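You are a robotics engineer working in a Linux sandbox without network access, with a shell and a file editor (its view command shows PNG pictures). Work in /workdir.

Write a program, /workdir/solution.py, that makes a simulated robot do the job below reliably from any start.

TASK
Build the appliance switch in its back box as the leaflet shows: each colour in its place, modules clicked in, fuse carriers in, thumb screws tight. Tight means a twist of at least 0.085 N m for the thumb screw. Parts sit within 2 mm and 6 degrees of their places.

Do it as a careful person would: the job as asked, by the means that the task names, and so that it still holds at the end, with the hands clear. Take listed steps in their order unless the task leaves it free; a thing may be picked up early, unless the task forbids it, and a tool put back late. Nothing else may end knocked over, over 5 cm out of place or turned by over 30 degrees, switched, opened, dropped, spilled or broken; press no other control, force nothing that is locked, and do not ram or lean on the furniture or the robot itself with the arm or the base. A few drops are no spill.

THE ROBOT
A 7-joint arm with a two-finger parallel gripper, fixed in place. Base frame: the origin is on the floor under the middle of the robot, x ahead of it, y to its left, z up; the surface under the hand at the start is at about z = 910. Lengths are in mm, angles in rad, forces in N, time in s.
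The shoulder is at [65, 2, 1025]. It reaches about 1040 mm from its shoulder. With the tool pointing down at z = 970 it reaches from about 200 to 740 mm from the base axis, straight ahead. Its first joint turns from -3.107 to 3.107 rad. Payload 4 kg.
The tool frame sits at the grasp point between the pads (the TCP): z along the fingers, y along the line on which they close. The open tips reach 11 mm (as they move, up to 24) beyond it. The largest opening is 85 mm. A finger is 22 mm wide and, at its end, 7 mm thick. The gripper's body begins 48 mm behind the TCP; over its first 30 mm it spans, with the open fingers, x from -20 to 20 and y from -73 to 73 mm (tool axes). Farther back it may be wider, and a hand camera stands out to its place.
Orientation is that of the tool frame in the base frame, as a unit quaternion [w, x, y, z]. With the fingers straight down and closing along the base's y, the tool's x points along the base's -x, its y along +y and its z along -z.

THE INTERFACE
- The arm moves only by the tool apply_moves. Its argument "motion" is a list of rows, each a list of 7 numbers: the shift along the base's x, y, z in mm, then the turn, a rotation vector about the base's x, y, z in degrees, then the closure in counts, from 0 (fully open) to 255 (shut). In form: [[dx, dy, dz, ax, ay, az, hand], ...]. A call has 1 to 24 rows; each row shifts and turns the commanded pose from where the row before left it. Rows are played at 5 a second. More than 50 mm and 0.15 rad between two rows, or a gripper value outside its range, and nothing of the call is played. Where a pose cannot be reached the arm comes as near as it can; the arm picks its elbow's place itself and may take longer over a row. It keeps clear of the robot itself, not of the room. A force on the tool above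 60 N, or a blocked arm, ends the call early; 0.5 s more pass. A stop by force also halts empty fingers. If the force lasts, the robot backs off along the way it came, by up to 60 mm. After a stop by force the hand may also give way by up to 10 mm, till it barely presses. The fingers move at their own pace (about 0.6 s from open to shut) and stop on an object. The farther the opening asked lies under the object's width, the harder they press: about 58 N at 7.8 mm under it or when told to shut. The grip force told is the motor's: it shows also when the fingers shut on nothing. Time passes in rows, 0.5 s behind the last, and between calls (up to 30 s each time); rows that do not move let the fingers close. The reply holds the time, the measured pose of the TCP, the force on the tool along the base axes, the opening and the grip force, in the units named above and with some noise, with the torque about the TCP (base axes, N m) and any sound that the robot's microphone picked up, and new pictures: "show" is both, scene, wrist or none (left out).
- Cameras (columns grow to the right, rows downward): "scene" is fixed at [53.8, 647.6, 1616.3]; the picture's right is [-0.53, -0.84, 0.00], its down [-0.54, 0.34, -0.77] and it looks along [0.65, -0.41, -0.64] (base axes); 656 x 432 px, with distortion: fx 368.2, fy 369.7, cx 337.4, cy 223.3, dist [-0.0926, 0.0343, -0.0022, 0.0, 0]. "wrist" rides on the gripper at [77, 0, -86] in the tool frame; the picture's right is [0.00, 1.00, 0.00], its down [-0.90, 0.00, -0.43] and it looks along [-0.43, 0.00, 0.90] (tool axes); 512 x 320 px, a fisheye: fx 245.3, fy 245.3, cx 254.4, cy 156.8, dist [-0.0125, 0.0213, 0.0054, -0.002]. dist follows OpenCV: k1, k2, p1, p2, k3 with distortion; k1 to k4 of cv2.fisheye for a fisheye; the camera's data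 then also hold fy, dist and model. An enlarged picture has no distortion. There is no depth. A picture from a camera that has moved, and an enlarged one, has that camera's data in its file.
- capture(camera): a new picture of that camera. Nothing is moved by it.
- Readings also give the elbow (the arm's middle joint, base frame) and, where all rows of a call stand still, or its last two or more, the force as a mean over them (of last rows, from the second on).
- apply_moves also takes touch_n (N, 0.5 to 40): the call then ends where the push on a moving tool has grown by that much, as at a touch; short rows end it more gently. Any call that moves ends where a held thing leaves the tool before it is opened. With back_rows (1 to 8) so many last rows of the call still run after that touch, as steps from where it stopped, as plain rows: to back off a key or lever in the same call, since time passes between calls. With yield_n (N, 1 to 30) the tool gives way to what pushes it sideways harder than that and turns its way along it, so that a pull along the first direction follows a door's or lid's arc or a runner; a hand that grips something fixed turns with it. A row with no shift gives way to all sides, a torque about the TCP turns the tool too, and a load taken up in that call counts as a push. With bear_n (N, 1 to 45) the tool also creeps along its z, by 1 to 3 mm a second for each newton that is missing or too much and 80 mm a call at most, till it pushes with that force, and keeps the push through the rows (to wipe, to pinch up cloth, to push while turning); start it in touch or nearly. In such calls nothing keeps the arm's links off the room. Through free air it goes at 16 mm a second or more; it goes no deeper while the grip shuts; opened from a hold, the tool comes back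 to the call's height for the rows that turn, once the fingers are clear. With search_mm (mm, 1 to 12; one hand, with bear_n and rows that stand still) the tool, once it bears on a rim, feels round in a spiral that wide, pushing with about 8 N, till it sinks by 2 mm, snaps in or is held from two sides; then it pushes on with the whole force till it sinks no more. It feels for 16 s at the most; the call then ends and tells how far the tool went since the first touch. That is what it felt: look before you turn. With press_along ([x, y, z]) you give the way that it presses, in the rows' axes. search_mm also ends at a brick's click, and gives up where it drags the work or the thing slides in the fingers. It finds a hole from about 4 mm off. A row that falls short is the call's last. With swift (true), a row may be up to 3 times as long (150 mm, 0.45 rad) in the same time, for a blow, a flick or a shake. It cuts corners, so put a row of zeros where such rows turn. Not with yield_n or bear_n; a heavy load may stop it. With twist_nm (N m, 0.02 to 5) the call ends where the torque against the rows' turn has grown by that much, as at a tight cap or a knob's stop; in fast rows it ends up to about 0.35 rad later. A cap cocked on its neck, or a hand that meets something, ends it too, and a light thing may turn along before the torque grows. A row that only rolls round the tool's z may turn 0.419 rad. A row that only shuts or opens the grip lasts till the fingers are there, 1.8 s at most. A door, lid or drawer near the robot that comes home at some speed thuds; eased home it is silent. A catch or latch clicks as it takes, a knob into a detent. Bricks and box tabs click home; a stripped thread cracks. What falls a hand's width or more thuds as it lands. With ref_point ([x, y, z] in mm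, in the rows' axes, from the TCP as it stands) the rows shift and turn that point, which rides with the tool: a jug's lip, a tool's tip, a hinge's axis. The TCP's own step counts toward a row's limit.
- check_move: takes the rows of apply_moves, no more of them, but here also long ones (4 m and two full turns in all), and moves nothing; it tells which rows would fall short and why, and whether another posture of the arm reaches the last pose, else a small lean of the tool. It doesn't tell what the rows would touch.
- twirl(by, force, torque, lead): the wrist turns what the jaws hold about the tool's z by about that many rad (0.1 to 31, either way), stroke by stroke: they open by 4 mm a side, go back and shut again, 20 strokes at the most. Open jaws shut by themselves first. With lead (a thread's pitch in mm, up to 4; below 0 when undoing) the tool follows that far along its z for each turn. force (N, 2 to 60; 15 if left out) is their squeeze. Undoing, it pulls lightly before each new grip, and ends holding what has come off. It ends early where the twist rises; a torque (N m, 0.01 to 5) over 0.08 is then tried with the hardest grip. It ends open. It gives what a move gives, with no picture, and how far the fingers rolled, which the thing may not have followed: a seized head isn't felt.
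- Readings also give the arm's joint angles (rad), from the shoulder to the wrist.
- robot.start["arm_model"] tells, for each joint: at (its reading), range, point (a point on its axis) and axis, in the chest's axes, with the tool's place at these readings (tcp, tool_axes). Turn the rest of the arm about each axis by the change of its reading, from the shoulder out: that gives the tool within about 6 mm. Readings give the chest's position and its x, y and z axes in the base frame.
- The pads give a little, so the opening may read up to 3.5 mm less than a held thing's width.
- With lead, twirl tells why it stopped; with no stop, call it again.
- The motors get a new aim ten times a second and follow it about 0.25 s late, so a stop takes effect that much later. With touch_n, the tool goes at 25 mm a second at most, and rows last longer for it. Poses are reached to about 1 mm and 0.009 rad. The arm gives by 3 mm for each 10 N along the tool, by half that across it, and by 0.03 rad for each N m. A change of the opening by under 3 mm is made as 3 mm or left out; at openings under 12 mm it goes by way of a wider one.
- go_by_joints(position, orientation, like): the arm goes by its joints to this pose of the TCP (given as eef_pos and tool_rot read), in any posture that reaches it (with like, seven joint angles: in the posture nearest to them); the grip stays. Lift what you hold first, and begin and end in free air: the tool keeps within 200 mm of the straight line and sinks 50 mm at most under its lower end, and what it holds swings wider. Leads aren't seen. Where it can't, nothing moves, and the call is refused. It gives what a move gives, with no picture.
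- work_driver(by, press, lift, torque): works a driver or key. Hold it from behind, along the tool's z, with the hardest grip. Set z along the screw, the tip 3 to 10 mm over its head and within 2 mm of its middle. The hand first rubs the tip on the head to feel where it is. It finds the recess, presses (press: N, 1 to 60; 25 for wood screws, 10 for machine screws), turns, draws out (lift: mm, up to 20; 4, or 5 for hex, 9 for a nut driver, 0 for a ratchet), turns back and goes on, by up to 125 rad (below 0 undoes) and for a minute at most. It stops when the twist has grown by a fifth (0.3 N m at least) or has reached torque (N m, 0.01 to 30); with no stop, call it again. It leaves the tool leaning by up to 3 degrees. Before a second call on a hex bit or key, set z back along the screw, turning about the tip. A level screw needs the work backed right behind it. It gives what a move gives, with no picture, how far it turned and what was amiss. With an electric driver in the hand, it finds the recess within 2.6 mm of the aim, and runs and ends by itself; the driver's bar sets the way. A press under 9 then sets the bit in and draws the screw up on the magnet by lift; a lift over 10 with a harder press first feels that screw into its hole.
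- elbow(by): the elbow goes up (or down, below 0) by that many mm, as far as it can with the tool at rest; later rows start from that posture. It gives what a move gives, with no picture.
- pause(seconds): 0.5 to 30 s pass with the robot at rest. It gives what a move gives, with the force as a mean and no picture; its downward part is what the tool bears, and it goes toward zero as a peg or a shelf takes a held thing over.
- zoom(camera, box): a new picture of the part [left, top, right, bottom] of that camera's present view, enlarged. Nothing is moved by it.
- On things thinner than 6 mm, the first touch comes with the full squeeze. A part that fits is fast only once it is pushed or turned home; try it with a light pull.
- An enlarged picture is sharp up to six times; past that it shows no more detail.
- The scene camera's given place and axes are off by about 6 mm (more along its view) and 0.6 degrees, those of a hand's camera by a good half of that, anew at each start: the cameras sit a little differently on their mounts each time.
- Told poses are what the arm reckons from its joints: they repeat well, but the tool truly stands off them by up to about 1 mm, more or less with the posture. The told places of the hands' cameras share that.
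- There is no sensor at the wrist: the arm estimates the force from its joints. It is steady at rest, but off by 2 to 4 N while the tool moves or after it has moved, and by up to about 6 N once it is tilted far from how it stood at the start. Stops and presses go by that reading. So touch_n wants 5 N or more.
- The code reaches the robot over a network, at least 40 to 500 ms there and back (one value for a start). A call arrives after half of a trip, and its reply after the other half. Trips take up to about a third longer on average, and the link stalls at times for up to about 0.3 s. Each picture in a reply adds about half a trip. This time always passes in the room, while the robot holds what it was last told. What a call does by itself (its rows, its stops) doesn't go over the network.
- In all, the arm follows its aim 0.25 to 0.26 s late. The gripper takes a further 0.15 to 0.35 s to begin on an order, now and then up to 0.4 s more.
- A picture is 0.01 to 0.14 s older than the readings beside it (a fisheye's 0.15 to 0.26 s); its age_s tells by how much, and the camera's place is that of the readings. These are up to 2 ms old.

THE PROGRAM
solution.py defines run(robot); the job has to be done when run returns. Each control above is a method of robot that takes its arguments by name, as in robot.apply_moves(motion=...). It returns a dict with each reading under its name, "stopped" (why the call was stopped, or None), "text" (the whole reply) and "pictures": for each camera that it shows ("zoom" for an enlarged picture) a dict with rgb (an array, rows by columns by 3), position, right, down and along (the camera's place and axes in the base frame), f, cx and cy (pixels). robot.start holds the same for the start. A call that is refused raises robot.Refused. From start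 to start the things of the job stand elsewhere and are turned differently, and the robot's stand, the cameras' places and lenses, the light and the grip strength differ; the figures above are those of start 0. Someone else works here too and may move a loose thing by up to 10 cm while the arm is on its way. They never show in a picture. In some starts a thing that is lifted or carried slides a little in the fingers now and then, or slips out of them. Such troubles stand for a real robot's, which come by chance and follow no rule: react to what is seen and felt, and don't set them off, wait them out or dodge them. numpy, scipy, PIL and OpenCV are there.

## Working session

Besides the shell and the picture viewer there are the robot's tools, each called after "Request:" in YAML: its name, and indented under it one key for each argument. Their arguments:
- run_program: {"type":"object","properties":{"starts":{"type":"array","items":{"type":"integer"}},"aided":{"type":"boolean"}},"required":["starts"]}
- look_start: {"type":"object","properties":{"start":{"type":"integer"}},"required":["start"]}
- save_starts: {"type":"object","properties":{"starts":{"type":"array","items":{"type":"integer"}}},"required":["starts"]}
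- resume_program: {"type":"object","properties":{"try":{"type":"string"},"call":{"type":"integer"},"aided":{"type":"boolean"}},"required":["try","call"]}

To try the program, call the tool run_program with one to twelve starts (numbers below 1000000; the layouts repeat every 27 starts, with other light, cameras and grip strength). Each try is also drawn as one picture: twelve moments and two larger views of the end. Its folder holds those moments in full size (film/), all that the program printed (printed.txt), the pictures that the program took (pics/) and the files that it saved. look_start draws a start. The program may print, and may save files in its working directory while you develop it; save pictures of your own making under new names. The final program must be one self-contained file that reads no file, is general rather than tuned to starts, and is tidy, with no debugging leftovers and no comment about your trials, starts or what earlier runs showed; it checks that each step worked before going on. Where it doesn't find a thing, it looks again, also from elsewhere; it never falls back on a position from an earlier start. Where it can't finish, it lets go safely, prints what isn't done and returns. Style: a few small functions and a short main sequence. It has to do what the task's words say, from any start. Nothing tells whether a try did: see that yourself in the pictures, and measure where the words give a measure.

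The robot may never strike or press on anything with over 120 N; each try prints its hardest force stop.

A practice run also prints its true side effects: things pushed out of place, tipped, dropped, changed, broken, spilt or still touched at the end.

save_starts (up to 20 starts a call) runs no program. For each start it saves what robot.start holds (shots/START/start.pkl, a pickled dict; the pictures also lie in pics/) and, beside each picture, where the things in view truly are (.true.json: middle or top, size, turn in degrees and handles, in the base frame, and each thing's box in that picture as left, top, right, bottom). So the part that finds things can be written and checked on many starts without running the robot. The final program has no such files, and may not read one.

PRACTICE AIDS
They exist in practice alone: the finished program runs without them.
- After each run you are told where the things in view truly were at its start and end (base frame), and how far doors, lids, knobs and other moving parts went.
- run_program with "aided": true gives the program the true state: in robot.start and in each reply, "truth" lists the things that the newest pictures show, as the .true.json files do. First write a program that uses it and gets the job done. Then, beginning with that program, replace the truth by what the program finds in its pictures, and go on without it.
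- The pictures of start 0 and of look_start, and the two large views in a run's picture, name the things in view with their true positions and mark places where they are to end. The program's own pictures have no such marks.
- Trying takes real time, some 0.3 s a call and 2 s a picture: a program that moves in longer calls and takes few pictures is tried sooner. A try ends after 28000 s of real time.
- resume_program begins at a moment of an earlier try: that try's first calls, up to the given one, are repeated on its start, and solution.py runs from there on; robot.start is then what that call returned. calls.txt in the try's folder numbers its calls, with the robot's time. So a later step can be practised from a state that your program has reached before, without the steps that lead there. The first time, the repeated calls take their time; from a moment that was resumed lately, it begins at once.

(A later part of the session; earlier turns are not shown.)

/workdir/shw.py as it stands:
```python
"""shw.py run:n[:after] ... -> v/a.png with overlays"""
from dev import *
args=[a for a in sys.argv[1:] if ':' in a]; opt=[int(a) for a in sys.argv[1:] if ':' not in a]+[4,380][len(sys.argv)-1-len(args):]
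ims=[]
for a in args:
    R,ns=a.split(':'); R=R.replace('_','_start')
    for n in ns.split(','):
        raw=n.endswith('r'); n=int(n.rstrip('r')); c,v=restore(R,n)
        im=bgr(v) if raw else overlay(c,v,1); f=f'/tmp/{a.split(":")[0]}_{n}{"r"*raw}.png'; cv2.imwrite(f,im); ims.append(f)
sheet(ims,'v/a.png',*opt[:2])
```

```bash
cd /workdir; cat src/i_work.py src/j_main.py src/z_dev.py
```

```text
# ---------------------------------------------------------------- handling

def opening_for(cell, part, tool, width):
    """An opening that clears the part, as widely as the things around allow."""
    return width + np.clip(2 * clearance(cell, part, tool, width), 5, 13)


def approach(cell, part, grasp):
    """Hovers at the grasp and looks. Tells whether the part is still as it was taken to be."""
    arm, before, kind = cell.arm, part.T, part.kind
    arm.asked = grasp.width + 13
    cell.travel(backed(part.T @ grasp.T, HOVER))
    observe(cell, arm.view(part.middle, kind.shape.radius + 35), part)
    if part not in cell.parts or part.kind is not kind:
        raise Trouble(f"the {kind.name} is not where it was")
    (moved, turned), room = apart(before, part.T), clearance(cell, part, part.T @ grasp.T, grasp.width)
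    return moved < 6 and turned < 12 and room > 0.3 and way_out(cell, part, grasp)


def take(cell, part, grasp):
    """Grips the part from the hover pose, and lifts it."""
    arm, tool = cell.arm, part.T @ grasp.T
    rows = way_out(cell, part, grasp)
    arm.asked = opening_for(cell, part, tool, grasp.width)
    arm.slide(backed(tool, HOVER - 20), 10)
    left = arm.feel(tool, 7)
    log('take', part.kind.name, grasp.width, 'left', left, untwist(inv(tool) @ arm.T))  # dev
    if left < (9 if part.kind is SCREWS else 3):
        arm.grip(grasp.width - 9)
    if abs(arm.opening - grasp.width) > 3.5 or arm.asked > grasp.width:
        retreat(arm, grasp.width + 9)
        if part.fallen:
            nudge(cell, part)
        raise Trouble(f"the {part.kind.name} could not be gripped")
    part.T = shift((inv(arm.T) @ tool)[:3, 3] * (1, 0, 1)) @ inv(grasp.T)
    cell.held, cell.grasp = part, grasp
    cell.parts.remove(part)
    arm.move(rows)
    check_grip(cell)


def check_grip(cell):
    if cell.held and cell.arm.opening < max(cell.grasp.width - 4.5, 1.5):
        name, cell.held = cell.held.kind.name, None
        raise Trouble(f"the {name} slipped out of the fingers")


def retreat(arm, opening):
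    arm.grip(opening)
    arm.slide(backed(arm.aim, HOVER))


def release(cell, T):
    """Lets go of the held part, which comes to lie at T, and backs off."""
    part, cell.held = cell.held, None
    part.T, part.fallen = T, False
    cell.parts.append(part)
    retreat(cell.arm, opening_for(cell, part, cell.arm.T, cell.grasp.width))


def put_down(cell, T):
    arm, tool = cell.arm, T @ inv(cell.held.T)
    cell.travel(raised(tool, 30))
    left = arm.feel(raised(tool, -4))
    if left > 8:
        left = arm.feel(raised(tool, -4), 9)
    log('put down', cell.held.kind.name, left - 4, untwist(inv(cell.bench) @ T))  # dev
    check_grip(cell)
    release(cell, T)


def lay_down(cell):
    places = np.array(resting_places(cell, cell.held, cell.arm.T[:3, 3]))
    tools = places @ inv(cell.held.T)
    for k in effort(tools).argsort():
        if clearance(cell, cell.held, tools[k], cell.grasp.width) > 2 and np.isfinite(effort(tools[k])):
            return put_down(cell, places[k])
    raise Trouble("there is no place to lay it down")


def line_up(cell, seat):
    """Holds the part over its seat, and fits it and its host to one picture. Gives the seat as it shows there."""
    arm, part, shape = cell.arm, cell.held, cell.held.kind.shape
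    host = min((p for p in cell.parts if p.seated and p.kind.shape is part.kind.host),
               key=lambda p: norm(p.middle - seat[:3, 3]))
    cell.travel(raised(seat, part.kind.entry + 20) @ inv(part.T))
    check_grip(cell)
    held = arm.T @ part.T
    view = arm.view((carry(held, shape.middle) + raised(seat, part.kind.entry)[:3, 3]) / 2, shape.radius + 25)
    T, support = likeliest(
        refine([view], shape, backed(arm.T, -slid) @ part.T, (size, 0.2, size, 0.3, 1.5 * size, 0.3), axes=arm.T)
        for slid, size in ((0, 1), (4, 1.5), (0, 3), (9, 2)))
    log('in hand', carry(inv(arm.T) @ T, shape.middle) - carry(part.T, shape.middle), untwist(inv(arm.T) @ T @ inv(part.T))[3:], support)  # dev
    if support < 0.45:
        raise Trouble(f"the {part.kind.name} has turned in the fingers")
    part.T, covers = inv(arm.T) @ T, np.vstack([cell.things(host)[1 + len(FIXTURES):], T @ shape.cuboids])
    T, support = refine([view], host.kind.shape, host.T, (0.8, 0.8, 0.4, 0.1, 0.1, 0.4), grown(covers, -0.3), cell.bench)
    log('host', untwist(inv(seat) @ T @ inv(host.T) @ seat), support)  # dev
    return T @ inv(host.T) @ seat if support > 0.3 else seat


def above(cell, tool):
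    """How far the tool, with its part still in it, is above this pose."""
    check_grip(cell)
    return cell.arm.T[2, 3] - tool[2, 3]


def find_hole(cell, tool):
    """Lowers the held part toward this tool pose. A screw that misses its hole is tried at spots all round."""
    arm, kind = cell.arm, cell.held.kind
    for aside in [SAME] + [shift(1.6 * turn(Z, angle)[:3, 0]) for angle in range(0, 360, 60) if kind is SCREWS]:
        if aside is not SAME:
            arm.slide(raised(arm.aim, 8))
        arm.slide(raised(aside @ tool, kind.entry + 12))
        arm.feel(raised(aside @ tool, -2))
        log('touch', above(cell, tool), untwist(inv(tool) @ arm.T))  # dev
        if above(cell, tool) > kind.entry + 4:
            raise Trouble(f"something is in the way of the {kind.name}")
        if above(cell, tool) > (1.5 if kind.push else kind.proud + 1):
            arm.bear(min(kind.push, 12) or 6, 5)
            log('bore', above(cell, tool))  # dev
        if above(cell, tool) < kind.entry - 2.5:
            return
    if kind is not SCREWS:
        arm.bear(10, 8, search_mm=4)
        log('searched', above(cell, tool), untwist(inv(tool) @ arm.T))  # dev


def push_in(cell, tool):
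    """Brings the held part down until the tool is at this pose. Tells whether it got there."""
    arm, kind, snapped = cell.arm, cell.held.kind, False
    find_hole(cell, tool)
    if above(cell, tool) < kind.proud + 1 and not kind.push:
        return True
    if kind.push and above(cell, tool) < kind.entry - 2.5:
        snapped = arm.bear(kind.push, 12)
        log('pushed', above(cell, tool), untwist(inv(tool) @ arm.T), snapped)  # dev
    arm.bear(2, 5)
    return above(cell, tool) < (8.5 if kind is SCREWS else kind.proud + 1.6) or snapped  # a screw may rest on the box's lug


def insert(cell, seat):
    """Puts the held part into its seat and lets go."""
    arm, part = cell.arm, cell.held
    for _ in range(3):
        tool = line_up(cell, seat) @ inv(part.T)
        stray = part.kind.push / 45 * unit(seat[:3, 3] - SHOULDER) + tool[:3, 2]  # of an arm that pushes, or is slanted
        if push_in(cell, shift(-stray * (1, 1, 0)) @ tool):
            log('off middle', carry(inv(seat), (arm.T @ part.T)[:3, 3]))  # dev
            part.seated = True
            return release(cell, seat)
        arm.slide(raised(arm.aim, 25), 10)
    raise Trouble(f"the {part.kind.name} does not go in")


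def lose(cell, part, why):
    """Strikes off a part that is not as it should be, so that it is looked for anew."""
    cell.parts.remove(part)
    raise Trouble(f"the {part.kind.name} {why}")


def roomward(cell, part):
    """The best few level moves that give a part more room, each with its merit."""
    obstacles, moves = cell.obstacles(part), []
    walls = obstacles[obstacles[:, 2, 3] + abs(obstacles[:, 2, :3]).sum(1) > lowest(part.cuboids) + 4]
    for angle, length in product(range(0, 360, 30), (30, 60, 90)):
        move = length * turn(Z, angle)[:3, 0]
        rooms = [gap(shift(move * k / 5) @ part.cuboids, walls) for k in range(1, 6)]
        x, y, _ = carry(inv(cell.bench), part.middle + move)
        moves.append((move, rooms[-1] + 15 * min(*rooms, 1) - length / 15 - max(0, 50 - y, abs(x) - 280) / 3))
    return sorted(moves, key=lambda move: -move[1])[:8]


def nudge(cell, part):
    """Moves a part to where it has more room with the shut fingers, which push it from behind or drag it by its top."""
    arm, obstacles, corners = cell.arm, cell.obstacles(part), carry(part.T, part.kind.shape.corners)
    top, options = corners[corners[:, 2] > corners[:, 2].max() - 3].mean(0), []
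    for (move, merit), angle, grasp in product(roomward(cell, part), range(0, 360, 30), grasps(0 * Z, Y, 0, -Z, (0, 35))):
        behind = top + (((corners - top) @ unit(move)).min() - 13) * unit(move) - 5 * Z
        for point, drags in ((behind, False), (top, True)):
            tool = shift(point) @ turn(Z, angle) @ grasp.T
            room = min(gap(body(shift(k * move) @ tool, fingers(0, 0)), obstacles, 3) for k in (0, 0.5, 1))
            options.append((merit + 6 * room - 8 * drags - effort(tool) + cell.random.uniform(0, 4), tool, move, drags))
    merit, tool, move, drags = max(options, key=lambda option: option[0])
    log('nudge', show(cell, part), move @ cell.bench[:3, :3], merit, drags)  # dev
    arm.asked = 0
    cell.travel(backed(tool, 35))
    arm.feel(raised(tool, -6 * drags))
    if drags:
        arm.bear(5, 4)
    arm.feel(shift(move) @ arm.aim, 12)
    arm.slide(backed(arm.aim, 35))
    lose(cell, part, "lay where it could not be gripped")


def make_room(cell, part, seat):
    """Moves a loose part away from one that cannot be gripped, where that helps; else nudges the part itself."""
    others = [other for other in cell.loose if other is not part and other.kind is not PLATES
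              and gap(part.cuboids, other.cuboids, 90) < 90 and not rides(part, other)]
    cleared = copy(cell)
    cleared.parts = [other for other in cell.parts if other not in others]
    if plan(cleared, part, seat):
        for other in sorted(others, key=lambda other: gap(part.cuboids, other.cuboids, 90)):
            if plan(cell, other):
                return move_part(cell, other)
    nudge(cell, part)


def move_part(cell, part, seat=None):
    """Brings a part into its seat, or else to a free place, with as many new grips as that takes."""
    for _ in range(9):
        hop = plan(cell, part, seat)
        if not hop:
            make_room(cell, part, seat)
            continue
        grasp, T, last = hop
        if not approach(cell, part, grasp):
            continue
        riders = [p for p in cell.loose if rides(p, part)]
        if riders:
            move_part(cell, riders[0])
            continue
        take(cell, part, grasp)
        if last and seat is not None:
            return insert(cell, raised(T, -part.kind.proud - 1))
        put_down(cell, T)
        if last:
            return
    raise Trouble(f"the {part.kind.name} does not stay as it is put")


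# ---------------------------------------------------------------- securing

def from_above(point, width):
    """The upright tool pose with the finger tips at the point and the wrist nearest to the middle of its range."""
    tools = [shift(point) @ turn(Z, angle) @ grasps(0 * Z, Y, width)[0].T for angle in range(0, 360, 15)]
    return min(tools, key=lambda T: abs(joints_for(T)[6]))


def standing(cell, part, view):
    """How far a part that was put in stands above its seat, by a picture."""
    covers = grown(cell.things(part), -0.3)
    T, support = likeliest(refine([view], part.kind.shape, raised(part.T, z), (0.8, 0.8, 2, 1, 1, 0.6), covers) for z in (0, 5, 10, 15))
    log('stands', part.kind.name, untwist(inv(part.T) @ T), support)  # dev
    if support < 0.45:
        lose(cell, part, "is not in its place")
    return T[2, 3] - part.T[2, 3]


def touch_top(cell, part):
    """Sets the shut fingers on the middle of a part's top. Gives their height when the part is home."""
    tool = from_above(carry(part.T, part.kind.shape.corners[:, 2].max() * Z), 0)
    tool = min((pose(part.T[:3, :3], tool[:3, 3]) @ turn(Z, angle) @ turn(X, 180) for angle in (0, 180)),
               key=lambda T: apart(T, tool)[1])
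    cell.arm.asked = 0
    cell.travel(raised(tool, 35))
    cell.arm.feel(raised(tool, -4))
    return tool[2, 3]


def press_home(cell, part):
    """Presses on a part, and feels whether it is home."""
    arm, level = cell.arm, touch_top(cell, part)
    for radius in (2, 3, 0):
        if arm.T[2, 3] > level + 1:
            arm.bear(part.kind.push or 15, 10)
        part.felt = arm.T[2, 3] - level
        log('pressed', part.felt)  # dev
        if part.felt < 1.8 or not radius:
            break
        arm.wiggle(5, radius)
    arm.slide(raised(arm.aim, HOVER))
    if not -3 < part.felt < 1.8:
        lose(cell, part, "is not home")


def grip_head(cell, screw, tool):
    arm = cell.arm
    arm.asked = 36
    arm.slide(backed(tool, 22))
    if arm.feel(tool, 7) < 2:
        arm.grip(8)
    log('screw gripped', arm.opening, untwist(inv(tool) @ arm.T))  # dev
    if abs(arm.opening - 14) > 3:
        retreat(arm, 36)
        lose(cell, screw, "does not stand in its hole")


def settle(cell, screw, tool):
    """Feels whether a screw has sunk into the box's lug. If not, rights it from two sides and feels for the hole."""
    arm, plate = cell.arm, next(part for part in cell.parts if part.kind is PLATES)
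    for radius in (1, 1.5, 2, 2.5, 0):
        level = touch_top(cell, screw) + plate.felt
        screw.felt = arm.T[2, 3] - level
        log('screw felt', screw.felt)  # dev
        arm.slide(raised(arm.aim, 12))
        if screw.felt < SCREWS.proud + 1.8:
            return
        if radius:
            grip_head(cell, screw, tool @ turn(Z, 90))
            arm.grip(36)
            grip_head(cell, screw, tool)
            arm.wiggle(4, radius)
            log('screw wiggled', untwist(inv(tool) @ arm.T))  # dev
            arm.bear(2, 3)
            retreat(arm, 36)
    lose(cell, screw, "does not find its thread")


def tighten(cell, screw):
    """Turns a thumb screw until it is tight at two tries in a row."""
    arm, tool, stops = cell.arm, from_above(carry(screw.T, 30 * Z), 14), 0
    settle(cell, screw, tool)
    grip_head(cell, screw, tool)
    for _ in range(7):
        stopped = arm.read(arm.robot.twirl(by=12.5, force=15, torque=0.13, lead=0.8))
        stops, arm.asked = stops + 1 if stopped and "twist" in stopped else 0, arm.opening
        log('twirled', stops, untwist(inv(tool) @ arm.T))  # dev
        if stops == 2 or arm.opening < 14:
            break
        if arm.T[2, 3] < tool[2, 3] - 3:
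            arm.slide(raised(arm.aim, 3))
    arm.slide(raised(arm.aim, HOVER))
    arm.unwind()
    arm.straighten()
    if stops < 2:
        raise Trouble("the thumb screw does not get tight")


def secure(cell, part):
    """Sees to it that a part that was put in is home, and a screw tight."""
    if part.kind is SCREWS:
        tighten(cell, part)
    view = None if part.kind.proud else overview(cell)
    if not view or standing(cell, part, view) > 1.8:
        press_home(cell, part)
        view = overview(cell)
    cell.before = view
# ---------------------------------------------------------------- the job

ATTEMPTS, SEARCHES = 14, 5  # for each step: in all, and in a row without finding a part


def get_clear(cell):
    """Lifts the hand, and lays down what it still holds."""
    cell.rise()
    with suppress(Trouble):
        check_grip(cell)
    if cell.held:
        lay_down(cell)
    cell.arm.straighten()


def recover(cell, kind):
    """Gets the hand free, and looks for what is missing: on the box, on the work top and among the other things."""
    get_clear(cell)
    search_box(cell)
    views = survey(cell)
    for sign in missing(cell):
        if alike(sign[0], kind) and views:
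            search_clutter(cell, views, sign)
            survey(cell, cell.random.choice((-60, 60)))


def choose(cell, kind, seat, proud):
    """The part for a seat: one that is in it to within proud, else the nearest that has not failed too often."""
    for part in cell.parts:
        x, y, z = carry(inv(seat), part.T[:3, 3])
        if part.kind is kind and np.hypot(x, y) < 3 and abs(z) < proud and part.T[2, 2] > 0.97:
            part.T, part.seated, part.fallen = seat, True, False
            return part
    parts = [part for part in cell.loose if part.kind is kind or part.kind is MODULES and kind.host is FRAME]
    if not parts:
        for part in cell.loose:
            part.sure = part.sure and not alike(part.kind, kind)
        raise Trouble(f"no {kind.name} was found")
    return min(parts, key=lambda part: (part.faults // 2, not part.fallen, part.kind is not kind, not part.sure,
                                        norm((part.T - seat)[:3, 3])))


def fit_part(cell, kind, seat):
    """Does one step of the leaflet, and tries again where something goes wrong."""
    misses = 0
    for attempt in range(ATTEMPTS):
        part = None
        try:
            if attempt:
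                recover(cell, kind)
            part = choose(cell, kind, seat, kind.entry - 1 if attempt < 5 else kind.proud + 2)
            if part.fallen and not part.sure:
                move_part(cell, part)
                check_doubts(cell)
                part = choose(cell, kind, seat, 0)
            if not part.seated:
                move_part(cell, part, seat)
            return secure(cell, part)
        except Exception as trouble:
            log('TROUBLE', trouble, '' if isinstance(trouble, Trouble) else __import__('traceback').format_exc())  # dev
            misses = 0 if part else misses + 1
            if part:
                part.faults += 1
            if misses == SEARCHES or attempt == ATTEMPTS - 1:
                raise Trouble(trouble) from trouble


def run(robot):
    cell, steps = Cell(robot), list(STEPS)
    try:
        find_bench(cell)
        place_leaflet(cell)
        cell.at_first = survey(cell, thorough=True)
        cell.before = overview(cell)
        while steps:
            fit_part(cell, steps[0][0], cell.bench @ steps[0][1])
            steps.pop(0)
    except Trouble as trouble:
        print(f"Stopped, as {trouble}. Not fitted:", ", ".join(kind.name for kind, _ in steps))
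    with suppress(Trouble):
        get_clear(cell)
import pickle, time
np.set_printoptions(precision=2, suppress=True, linewidth=220)
LOG = open('log.txt', 'w')
class Spy:
    n = 0; t = 0; truth = []
    def __init__(self, robot):
        self.robot, self.start, self.Refused = robot, robot.start, robot.Refused
        self.file = open('calls.pkl', 'wb'); self.keep('start', {}, robot.start)
    def keep(self, name, kw, r):
        Spy.t = r.get('t', Spy.t); Spy.truth = r.get('truth') or Spy.truth
        r = dict(r); r['pictures'] = {k: {a: b for a, b in p.items() if a != 'rgb'} for k, p in r.get('pictures', {}).items()}
        pickle.dump((Spy.n, name, kw, r), self.file); self.file.flush()
    def __getattr__(self, name):
        def call(**kw):
            Spy.n += 1; Spy.last = name, {k: v for k, v in kw.items() if k not in ('motion', 'position', 'orientation', 'like')}, len(kw.get('motion', ''))
            dump()
            r = getattr(self.robot, name)(**kw); self.keep(name, kw, r); return r
        return call
def log(*a): print(f'[{Spy.n} {Spy.t:.0f}s]', *(round(float(x), 2) if isinstance(x, (float, np.floating)) else x for x in a), file=LOG, flush=True)
def note(a):
    r = a.reply; known = ('t:','eef_pos','tool_rot','wrist_force','moment','opening','grip_force','joint','elbow','chest','mean force','stopped in','truth')
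    log('   .', getattr(Spy, 'last', ''), r['eef_pos'], 'F', r['wrist_force'], 'op', r['opening'], 'q3', r['joint angles'][2], ' | '.join(l for l in r['text'].split('\n') if not l.startswith(known))[:200] if Spy.n else '')
_run = run
def run(robot):
    _run(Spy(robot)); log('end, cpu', time.process_time())
def show(cell, p):
    s = f"{p.kind.name} {carry(inv(cell.bench), p.middle).round(1)} up {p.T[2,:3].round(1)} m {getattr(p,'match',0):.2f} s {getattr(p,'support',0):.2f} {getattr(p,'share','')}"
    T = [t for t in Spy.truth if p.kind.name.split()[-1] in t['name']]
    if T:
        t = min(T, key=lambda t: norm(t['centre'] - p.middle)); s += f" | {t['name'][:6]} err {(p.middle - t['centre']).round(1)}"
    return s
STATES = open('states.pkl', 'wb')
def dump():
    c = globals().get('CELL'); f = lambda p: (p.kind.name, p.T, p.seated, p.sure)
    if c and Spy.last[0] == 'zoom':
        pickle.dump((Spy.n, dict(parts=[f(p) for p in c.parts], held=c.held and f(c.held), grasp=c.grasp and (c.grasp.T, c.grasp.width, c.grasp.cost), bench=c.bench, leaflet=c.leaflet,
                    camera=c.arm.camera, gains=c.arm.gains, T=c.arm.T, opening=c.arm.opening, asked=c.arm.asked, lens={k: (v if k != 'rgb' else v[..., :1] * 0) for k, v in c.arm.lens.items()} if Spy.n < 12 else None)), STATES); STATES.flush()
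```

```bash
cd /workdir; awk -F'[][ ]' '$2>=570 && $2<=780' runs/027_start48/log.txt | grep -v "\]    \." | grep -v "fuse carrier" | grep -v rummage | cut -c1-200 | head -70; awk -F'[][ ]' '$2>=424 && $2<=430' runs/027_start48/log.txt | cut -c1-250; ls runs/027_start48 runs/027_start48/film
```

```text
[579 1444s]   new thumb screw [271.1 124.1   7. ] up [-0.  1. -0.] m 0.65 s 0.52 
[583 1453s]   seen thumb screw [270.7 123.6   7. ] up [-0.  1. -0.] m 0.54 s 0.61 
[585 1458s] plan thumb screw [(0, 40, 9.6), (62, 40, 6.5), (62, 2, 1.7), (14, 2, 2.3)] 296
[587 1466s]   seen thumb screw [271.3 123.3   7. ] up [-0.  1.  0.] m 0.53 s 0.71 
[589 1471s] take thumb screw 3.5 left 0.22 [-0.    0.02 -0.22 -0.14  0.02  0.21]
[591 1474s] TROUBLE the thumb screw slipped out of the fingers 
[612 1508s]   new thumb screw [271.4 124.6   7. ] up [-0.  1. -0.] m 0.63 s 0.52 
[614 1512s]   seen thumb screw [270.3 124.1   7. ] up [-0.  1. -0.] m 0.56 s 0.57 
[614 1512s] plan thumb screw [(0, 40, 9.6), (62, 40, 6.5), (62, 2, 1.7), (14, 2, 2.3)] 346
[616 1519s]   seen thumb screw [270.9 124.3   7. ] up [-0.  1.  0.] m 0.52 s 0.69 
[618 1525s] take thumb screw 3.5 left 0.47 [-0.13 -0.02  0.45 -0.15  0.07  0.09]
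[620 1528s] TROUBLE the thumb screw slipped out of the fingers 
[641 1563s]   new thumb screw [271.6 124.5   7. ] up [-0.  1. -0.] m 0.64 s 0.54 
[645 1572s]   seen thumb screw [270.8 124.2   7. ] up [-0.  1. -0.] m 0.55 s 0.59 
[647 1577s] plan thumb screw [(0, 40, 9.5), (62, 40, 6.5), (62, 2, 1.7), (14, 2, 2.3)] 346
[649 1585s]   seen thumb screw [271.3 123.8   7. ] up [-0.  1.  0.] m 0.51 s 0.71 
[651 1590s] take thumb screw 3.5 left 0.51 [-0.18 -0.21  0.43  0.18  0.07 -0.06]
[653 1594s] TROUBLE the thumb screw slipped out of the fingers 
[675 1630s]   new thumb screw [271.  124.3   7. ] up [-0.  1.  0.] m 0.63 s 0.53 
[677 1634s]   seen thumb screw [270.6 123.7   7. ] up [-0.  1.  0.] m 0.55 s 0.60 
[677 1634s] plan thumb screw [(0, 42, 9.1), (100, 42, 6.7), (100, 0, 1.5), (14, 0, 2.6)] 288
[679 1640s]   seen thumb screw [270.9 124.    7.1] up [-0.  1.  0.] m 0.58 s 0.69 
[681 1645s] take thumb screw 37 left 0.85 [-0.18 -0.46  0.69 -0.02  0.13  0.17]
[684 1650s] TROUBLE the thumb screw could not be gripped 
[685 1651s] plan thumb screw [(0, 42, 8.8), (100, 42, 6.7), (100, 0, 1.5), (14, 0, 2.6)] 251
[687 1657s]   seen thumb screw [270.  126.2   7. ] up [-0.  1.  0.] m 0.59 s 0.64 
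[689 1662s] take thumb screw 37 left 0.83 [-0.47 -0.68  0.03  0.1   0.22  0.08]
[692 1667s] TROUBLE the thumb screw could not be gripped 
[693 1668s] plan thumb screw [(0, 40, 7.5), (100, 40, 6.7), (100, 0, 1.5), (14, 0, 2.6)] 171
[695 1672s]   seen thumb screw [268.4 127.8   7.1] up [-0.  1.  0.] m 0.52 s 0.62 
[697 1677s] take thumb screw 37 left 0.34 [ 0.11 -0.31  0.05  0.02 -0.15 -0.08]
[700 1682s] TROUBLE the thumb screw could not be gripped 
[721 1714s]   seen thumb screw [266.6 133.1   7. ] up [-0.  1.  0.] m 0.58 s 0.52 
[723 1718s]   seen thumb screw [266.7 131.8   6.9] up [-0.  1. -0.] m 0.64 s 0.51 
[725 1721s]   seen thumb screw [267.3 132.5   6.9] up [-0.  1. -0.] m 0.68 s 0.55 
[727 1725s]   seen thumb screw [265.8 131.4   6.9] up [-0.  1. -0.] m 0.54 s 0.67 
[729 1728s]   seen thumb screw [262.9 129.    6.7] up [ 0.  1. -0.] m 0.63 s 0.67 
[755 1826s]   seen thumb screw [266.2 132.9   6.7] up [-0.  1. -0.] m 0.67 s 0.60 
[757 1829s]   seen thumb screw [266.8 131.3   6.6] up [-0.  1. -0.] m 0.40 s 0.53 
[763 1839s]   seen thumb screw [265.2 132.3   6.6] up [-0.  1. -0.] m 0.53 s 0.77 
[765 1843s] plan thumb screw [(0, 41, 6.6), (111, 41, 5.7), (111, 0, 1.5), (14, 0, 2.6)] 226
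[767 1848s]   seen thumb screw [266.2 132.3   6.5] up [ 0.  1. -0.] m 0.64 s 0.63 
[769 1853s] take thumb screw 37 left 0.71 [ 0.55  0.39 -0.21  0.05 -0.08  0.23]
[773 1864s] put down thumb screw -0.83 [-151.13   -4.91    7.07   87.68  -23.87  -23.87]
[775 1868s] plan thumb screw [(0, 0, 1.5), (14, 0, 2.6)] 17
[777 1872s]   seen thumb screw [-160.   -20.2    7.1] up [ 0.  1. -0.] m 0.44 s 0.70 
[779 1877s] take thumb screw 14 left 0.64 [-0.6   0.08  0.22  0.26  0.07  0.12]
[424 1152s]   seen thumb screw [267.7 122.8   6.9] up [ 0.  1. -0.] m 0.49 s 0.68 
[425 1154s]    . ('apply_moves', {}, 2) [694.1, -234.2, 969.5] F [-0.9, -2.1, -0.3] op 9.2 q3 -0.38 
[426 1156s]    . ('apply_moves', {'touch_n': 7}, 2) [706.3, -208.3, 941.0] F [-2.1, -1.6, -0.1] op 9.2 q3 -0.38 
[426 1156s] take thumb screw 3.5 left 0.91 [0.38 0.18 0.81 0.21 0.05 0.27]
[427 1158s]    . ('apply_moves', {}, 1) [706.0, -209.3, 941.8] F [-2.2, -1.2, -0.5] op 0.0 q3 -0.38 
[428 1160s]    . ('apply_moves', {}, 5) [705.0, -208.4, 986.1] F [-2.0, -0.7, -0.6] op 0.0 q3 -0.39 
[428 1160s] TROUBLE the thumb screw slipped out of the fingers 
[429 1162s]    . ('apply_moves', {}, 5) [705.2, -209.0, 1050.6] F [-3.1, -0.6, -1.6] op 0.0 q3 -0.39 
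[430 1166s]    . ('apply_moves', {}, 14) [570.6, 51.9, 1120.7] F [0.6, 2.0, -0.7] op 84.7 q3 -0.06 
runs/027_start48:
calls.pkl
calls.txt
film
film.png
log.txt
pics
printed.txt
solution.py
states.pkl

runs/027_start48/film:
00_0s.png
01_51s.png
02_112s.png
03_204s.png
04_329s.png
05_514s.png
06_747s.png
07_926s.png
08_1158s.png
09_1505s.png
10_1857s.png
11_2282s.png
```

```bash
cd /workdir; python3 shw.py 027_48:424,457,553 3 500
```

```text
(no output)
```

View /workdir/v/a.png

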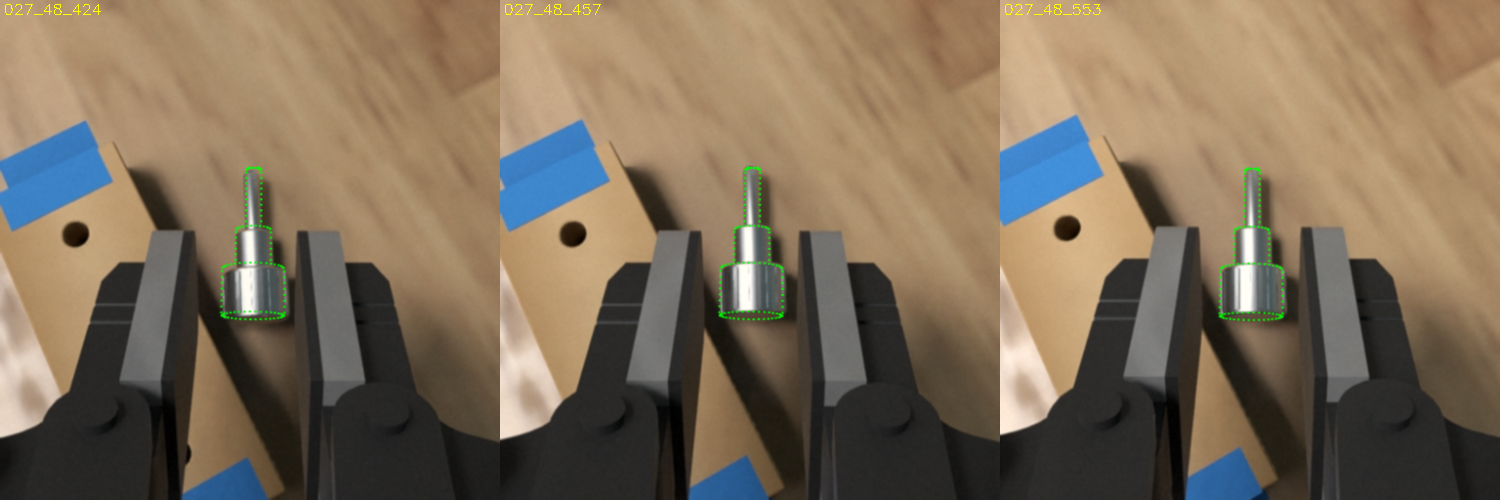

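```bash
cd /workdir; cat src/f_room.py; cat src/b_shapes.py; head -c 1200 runs/027_start48/calls.txt; cat runs/027_start48/printed.txt
```

```text
# ---------------------------------------------------------------- the room

TOP_HEIGHT = 910
TOP = cuboid((-2000, 2000), (-2000, 2000), (-200, -2))
FIELD = cuboid((-560, 397), (-148, 360), (0, 1))  # the part of the work top where things are looked for
ROOM = np.array([cuboid((-2000, 2000), (445, 900), (0, 900)), cuboid((-2000, 310), (128, 900), (498, 900)),
                 cuboid((-2000, 310), (95, 900), (525, 900))])
FIXTURES = np.array([cuboid((-96, 96), (-90, 90), (0, 18)), cuboid((232, 339), (-102, 31), (0, 22)),
                     cuboid((233, 317), (75, 106), (0, 22)), cuboid((-700, -428), (-3, 246), (0, 84)),
                     cuboid((-472, -438), (-112, -78), (0, 15)), cuboid((-700, -490), (-118, -65), (0, 100))])
LEAFLET_LEAN = turn(X, -29.5)
HOVER = 60  # how far back from a grasp the hand looks at it


def ways(start, goal, bench):
    """Ways between two tool poses, as rows: straight, over the things, along the front, and roundabout."""
    def over(T, height, forward=0):
        return shift(max(0, bench[2, 3] + height - T[2, 3]) * Z - forward * bench[:3, 1]) @ T

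    ends, random = (start, goal), np.random.default_rng(0)
    detours = [(height, []) for height in (0, 70, 85, 100, 115, 130, 145, 160)]
    detours += [(low, [over(T, high, max(0, (inv(bench) @ T)[1, 3] - 20)) for T in ends])
                for high, low in product((110, 140, 180), (110, 70, 0))]
    detours += [(random.uniform(60, 130), [shift(bench[:3, 0] * random.uniform(-80, 80)) @ over(
        T, random.uniform(100, 200), random.uniform(0, 150)) for T in ends]) for _ in range(25)]
    detours += [(height, [home(T[:3, 3]) for T in ends]) for height in (0, 110)]
    for height, vias in detours:
        corners = [start, over(start, height), *vias, over(goal, height), goal]
        legs = [glide(a, b) for a, b in zip(corners, corners[1:]) if max(apart(a, b)) > 0.01] or [[goal]]
        yield [T for leg in legs for T in leg + leg[-1:]]


class Cell:
    """The arm and what is known of the things around it. A held part's pose is kept in the tool frame."""

    def __init__(self, robot):
        self.arm, self.parts, self.held, self.grasp, self.bench = Arm(robot), [], None, None, SAME
        self.random = np.random.default_rng(0)
        self.at_first, self.before = {}, None  # the first survey, and the overview after the last step that was done
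        self.leaflet = shift(0, 205, 0) @ LEAFLET_LEAN @ cuboid((-400, 400), (0, 60), (0, 320))
        globals()['CELL'] = self  # dev

    @property
    def loose(self):
        return [part for part in self.parts if not part.seated]

    def things(self, *without):
        """The cuboids of all that stands on the work top."""
        return np.vstack([[self.bench @ self.leaflet], self.bench @ FIXTURES,
                          *(part.cuboids for part in self.parts if part not in without)])

    def obstacles(self, *without):
        return np.vstack([[self.bench @ TOP], self.bench @ ROOM, self.things(*without)])

    def load(self):
        """The cuboids of the fingers and of what they hold, in the tool frame."""
        openings = sorted((round(self.arm.opening), round(self.arm.asked)))
        return np.vstack([fingers(*openings), self.held.cuboids if self.held else NOTHING])

    def route(self, goal):
        """Rows from the tool to the goal: the simplest way with ample room, else the roomiest; or None."""
        def room(T):  # a part is carried low, so that it would not fall far
            return min(gap(body(T, NOTHING), obstacles), gap(T @ load, obstacles) * (1.6 if self.held else 1))

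        start, load, obstacles = self.arm.aim, self.load(), self.obstacles()
        ends, best = [(T, room(T)) for T in (start, goal)], (0.7, None)
        slack = min(0, *leeway(np.array([start, goal]))) - 0.04
        for rows in ways(start, goal, self.bench):
            if leeway(np.array(rows)).min() < slack:
                continue
            lack = 0
            for T in rows + [between(a, b, 0.5) for a, b in zip([start] + rows, rows)]:
                need = min(25, *(there + 0.2 * norm((T - end)[:3, 3]) for end, there in ends))
                lack = max(lack, (need - 1 - room(T)) / max(need, 2))
                if lack >= best[0]:
                    break
            else:
                best = lack, rows + [goal]
                if lack < 0.3:
                    break
        return best[1]

    def travel(self, goal):
        rows = self.route(goal)
        if not rows:
            raise Trouble("there is no free way")
        self.arm.move(rows)

    def rise(self):
        """Lifts the tool clear of the things on the work top, as far as the cabinet above allows."""
        rows = line(self.arm.aim, raised(self.arm.aim, max(0, self.bench[2, 3] + 140 - self.arm.aim[2, 3])), 15)
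        self.arm.play([T for T in rows if gap(body(T, NOTHING), self.bench @ ROOM) > 8] or [self.arm.aim])

    def look(self, point, distance, radius, lean=(30, 0, 0)):
        """A view of the point. The tool leans outward, leans sideways and is spun about as given."""
        load, obstacles, options = self.load(), self.obstacles(), []
        radial = turn(Z, heading(point - SHOULDER))
        for *angles, share in product(range(0, 61, 15), range(-30, 31, 15), range(-120, 121, 30), (1, 0.8)):
            R = radial @ turn(Y, -angles[0]) @ turn(X, 180 + angles[1]) @ turn(Z, angles[2]) @ self.arm.camera
            T = pose(R[:3, :3], point - distance * share * R[:3, 2]) @ inv(self.arm.camera)
            options.append((norm(np.subtract(angles, lean) / (15, 15, 30)) + 8 * (1 - share), T))
        for _, T in sorted(options, key=lambda option: option[0]):
            if leeway(T) > 0.1 and gap(body(T, load), obstacles) > 20 and self.route(T):
                self.travel(T)
                return self.arm.view(point, radius)
        raise Trouble("there is no place to look from")
# ---------------------------------------------------------------- shapes

NONE, ANY, DARK, LIGHT, METAL, ORANGE, RED, YELLOW, GREEN, BLUE, TAPE = range(-2, 9)


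class Solid:
    """A convex prism or frustum between two rings of corners."""

    def __init__(self, low, high, paint):
        n, corners = len(low), np.vstack([low, high])
        i, j = np.arange(n), np.roll(np.arange(n), -1)
        self.paint, self.cuboid = paint, cuboid(*zip(corners.min(0), corners.max(0)))
        self.normals = unit(np.vstack([np.cross(low[j] - low, high - low), -Z, Z]))
        self.offsets = (self.normals * np.vstack([low, low[0], high[0]])).sum(1)
        self.edges = corners[np.c_[np.r_[i, i + n, j], np.r_[j, j + n, j + n]]]
        self.faces = np.c_[np.r_[i, i, i], np.r_[[n] * n, [n + 1] * n, j]]
        self.sharp = self.normals[self.faces].prod(1).sum(1) < 0.8

    def depth(self, eye, rays):
        """At which multiple of each ray it enters the solid."""
        slope = self.normals @ rays.T + 1e-9
        t = (self.offsets - 0.02 - self.normals @ eye)[:, None] / slope
        enter, leave = np.where(slope < 0, t, 0).max(0), np.where(slope > 0, t, np.inf).min(0)
        return np.where(enter < leave, enter, np.inf)


class Shape:
    def __init__(self, *solids):
        self.solids, self.cuboids = solids, np.array([s.cuboid for s in solids])
        corners = np.vstack([s.edges[:, 0] for s in solids])
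        self.middle, self.radius = (corners.min(0) + corners.max(0)) / 2, norm(np.ptp(corners, axis=0)) / 2
        self.corners, self.paints = corners, sorted({s.paint for s in solids} - {ANY})

    def cast(self, eye, rays):
        """The paint that each ray meets, and how deep it lies."""
        depths, paints = np.array([s.depth(eye, rays) for s in self.solids]), np.array([s.paint for s in self.solids])
        return np.where(np.isfinite(depths).any(0), paints[depths.argmin(0)], NONE), depths.min(0)

    def outline(self, eye):
        """Points on the edges that are seen from eye, and the edges' directions."""
        edges = []
        for s in self.solids:
            facing = (s.normals @ eye > s.offsets)[s.faces].sum(1)
            edges += list(s.edges[(facing == 1) | (facing == 2) & s.sharp])
        start, span = np.array(edges)[:, 0], np.diff(edges, axis=1)[:, 0]
        counts = (norm(span, axis=1) / (0.8 + self.radius / 40)).round().astype(int)
        k, t = np.repeat(np.arange(len(edges)), counts), np.hstack([(np.arange(n) + 0.5) / n for n in counts if n])
        rays, directions = start[k] + t[:, None] * span[k] - eye, unit(span[k])
        aside, seen = 0.5 * unit(np.cross(rays, directions)), self.cast(eye, rays)[1] > 1
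        (left, near), (right, far) = (self.cast(eye, rays + side * aside) for side in (-1, 1))
        real = (left != right) | (abs(np.minimum(near + far, 9) - 2) * norm(rays, axis=1) > 0.25)
        return eye + rays[seen & real], directions[seen & real]


def block(x, y, z, paint, at=(0, 0), taper=0):
    ring = np.array([[-1, -1], [1, -1], [1, 1], [-1, 1]]) / 2
    sizes = np.array([x, y]) - 2 * np.array([[max(-taper, 0)], [max(taper, 0)]])
    return Solid(*(np.c_[ring * size + at, [height] * 4] for size, height in zip(sizes, z)), paint)


def rod(diameters, z):
    ring = np.array([turn(Z, angle)[:2, 0] for angle in range(0, 360, 30)]) * 0.505
    return Solid(*(np.c_[ring * d, [height] * 12] for d, height in zip(diameters, z)), METAL)


def ladder(length, width, window, z, paint, y=0):
    """A slab with a row of four windows."""
    rail, end, inner = (width - window[1]) / 2, (length - 84 - window[0]) / 2, (z[0] + 0.05, z[1] - 0.05)
    return ([block(length, rail, z, paint, (0, y + s * (width - rail) / 2)) for s in (-1, 1)]
            + [block(28 - window[0], window[1] + 1, inner, paint, (x, y)) for x in (-28, 0, 28)]
            + [block(end, window[1] + 1, inner, paint, (s * (length - end) / 2, y)) for s in (-1, 1)])


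def collar(outer, inner, z, paint, at=(0, 0)):
    """A block with an upright hole through it."""
    x, y = np.subtract(outer, inner) / 2
    return ([block(x, outer[1], z, paint, (at[0] + s * (outer[0] - x) / 2, at[1])) for s in (-1, 1)]
            + [block(inner[0] + 0.5, y, (z[0], z[1] - 0.05), paint, (at[0], at[1] + s * (outer[1] - y) / 2))
               for s in (-1, 1)])


SCREW_X, ROW_Y = 60.5, 31
MODULE_BASE = (block(22, 36, (-22, -20), DARK, taper=-2), block(22, 36, (-20, 0), DARK), block(26, 42, (0, 2), DARK))
SWITCH = Shape(*MODULE_BASE, block(21, 32, (2, 12.5), LIGHT), block(21, 32, (12.5, 14), LIGHT, taper=1.5),
               block(16, 25, (14, 17.5), ANY))
FUSE = Shape(*MODULE_BASE, *collar((21, 32), (13, 25), (2, 14), LIGHT))
MODULE = Shape(*MODULE_BASE, block(21, 32, (2, 14), LIGHT), block(15, 25, (14, 14.2), ANY))  # either of the two
FRAME = Shape(*ladder(130.4, 52.6, (23, 37), (0, 8), DARK))
CARRIER = Shape(block(12, 24, (0, 23), ORANGE), block(12, 24, (23, 24), ORANGE, taper=1),
                *(block(12.2, 4.4, (0.1, 5), YELLOW, (0, y)) for y in (-8, 8)))
SCREW = Shape(rod((1.6, 3.5), (0, 1)), rod((3.5, 3.5), (1, 15.4)), rod((8, 8), (15.4, 24.4)), rod((14, 14), (24.4, 35)))
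PLATE = Shape(*(s for y in (-ROW_Y, ROW_Y) for s in ladder(146, 35, (22.6, 33.6), (0, 8), LIGHT, y)[2:]),
              *(block(146, 25.2, (0, 8), LIGHT, (0, y)) for y in (-60.4, 60.4)),
              block(2 * SCREW_X - 4.2, 28.4, (0, 8), LIGHT),
              *(block(10.4, 28.4, (0, 8), LIGHT, (x, 0)) for x in (-67.8, 67.8)),
              *(block(6, 12.1, (0, 7.95), LIGHT, (x * SCREW_X, y)) for x in (-1, 1) for y in (-8.15, 8.15)))
BOX = Shape(*collar((137.2, 131.5), (132, 126), (18, 49.1), METAL), block(132, 126, (18, 20.7), METAL),
            *(block(10.2, 126, (20.7, 41.5), METAL, (x * 60.9, 0)) for x in (-1, 1)),
            *(block(10.2, 5, (41.5, 48.7), METAL, (x * 60.9, y)) for x in (-1, 1) for y in (-60.5, 60.5)),
            *(s for x in (-1, 1) for s in collar((10.2, 8), (4.2, 4.2), (41.5, 49.1), METAL, (x * 60.9, 0))))
PLATE_STAND = shift(285.5, -35.5, 22)
BENCH = Shape(*(block(20, 35, (0, 18), TAPE, (x, y)) for x in (-97, 97) for y in (-60, 60)),
              block(137, 132, (20, 50), METAL),
              *(block(146, 26, (22, 30), LIGHT, PLATE_STAND[:2, 3] + (0, y)) for y in (-60, 0, 60)),
              *(block(19, 96, (22, 30), LIGHT, PLATE_STAND[:2, 3] + (x, 0)) for x in (-63, 63)))
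LEAFLET, LEAFLET_FOOT = (Shape(block(430, 6, (0, height), LIGHT, (0, 3))) for height in (305, 60))
1 4.1 s apply_moves
2 5.4 s apply_moves
3 7.9 s apply_moves
4 8.2 s zoom
5 11.9 s apply_moves
6 12.2 s zoom
7 17.8 s apply_moves
8 18.2 s zoom
9 23.7 s apply_moves
10 24.1 s zoom
11 31.4 s apply_moves
12 31.7 s zoom
13 36.1 s apply_moves
14 36.4 s zoom
15 41.6 s apply_moves
16 42.0 s zoom
17 45.1 s apply_moves
18 45.5 s zoom
19 51.1 s apply_moves
20 51.4 s zoom
21 57.1 s apply_moves
22 57.5 s zoom
23 62.3 s apply_moves
24 62.7 s zoom
25 66.3 s apply_moves
26 66.7 s zoom
27 72.9 s apply_moves
28 73.2 s zoom
29 80.0 s apply_moves
30 80.3 s zoom
31 87.1 s apply_moves
32 87.4 s zoom
33 91.1 s apply_moves
34 91.5 s zoom
35 95.2 s apply_moves
36 95.5 s zoom
37 98.6 s apply_moves
38 99.0 s zoom
39 102.1 s apply_moves
40 102.4 s zoom
41 107.0 s apply_moves
42 107.3 s zoom
43 111.5 s apply_moves
44 111.9 s zoom
45 115.4 s apply_moves
46 115.8 s zoom
47 119.2 s apply_moves
48 119.5 s zoom
49 125.0 s apply_moves
50 125.3 s zoom
51 128.4 s apply_moves
52 130.9 s apply_moves
53 132.9 s apply_moves
54 135.6 s apply_moves
55 140.6 s apply_moves
56 141.0 s zoom
57 142.5 s apply_moves
58 144.2 s apply_moves
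59 147.5 s apply_moves
60 149.4 s apply_moves
61 150.9 s apply_moves
62 152.5 s apply_moves
```

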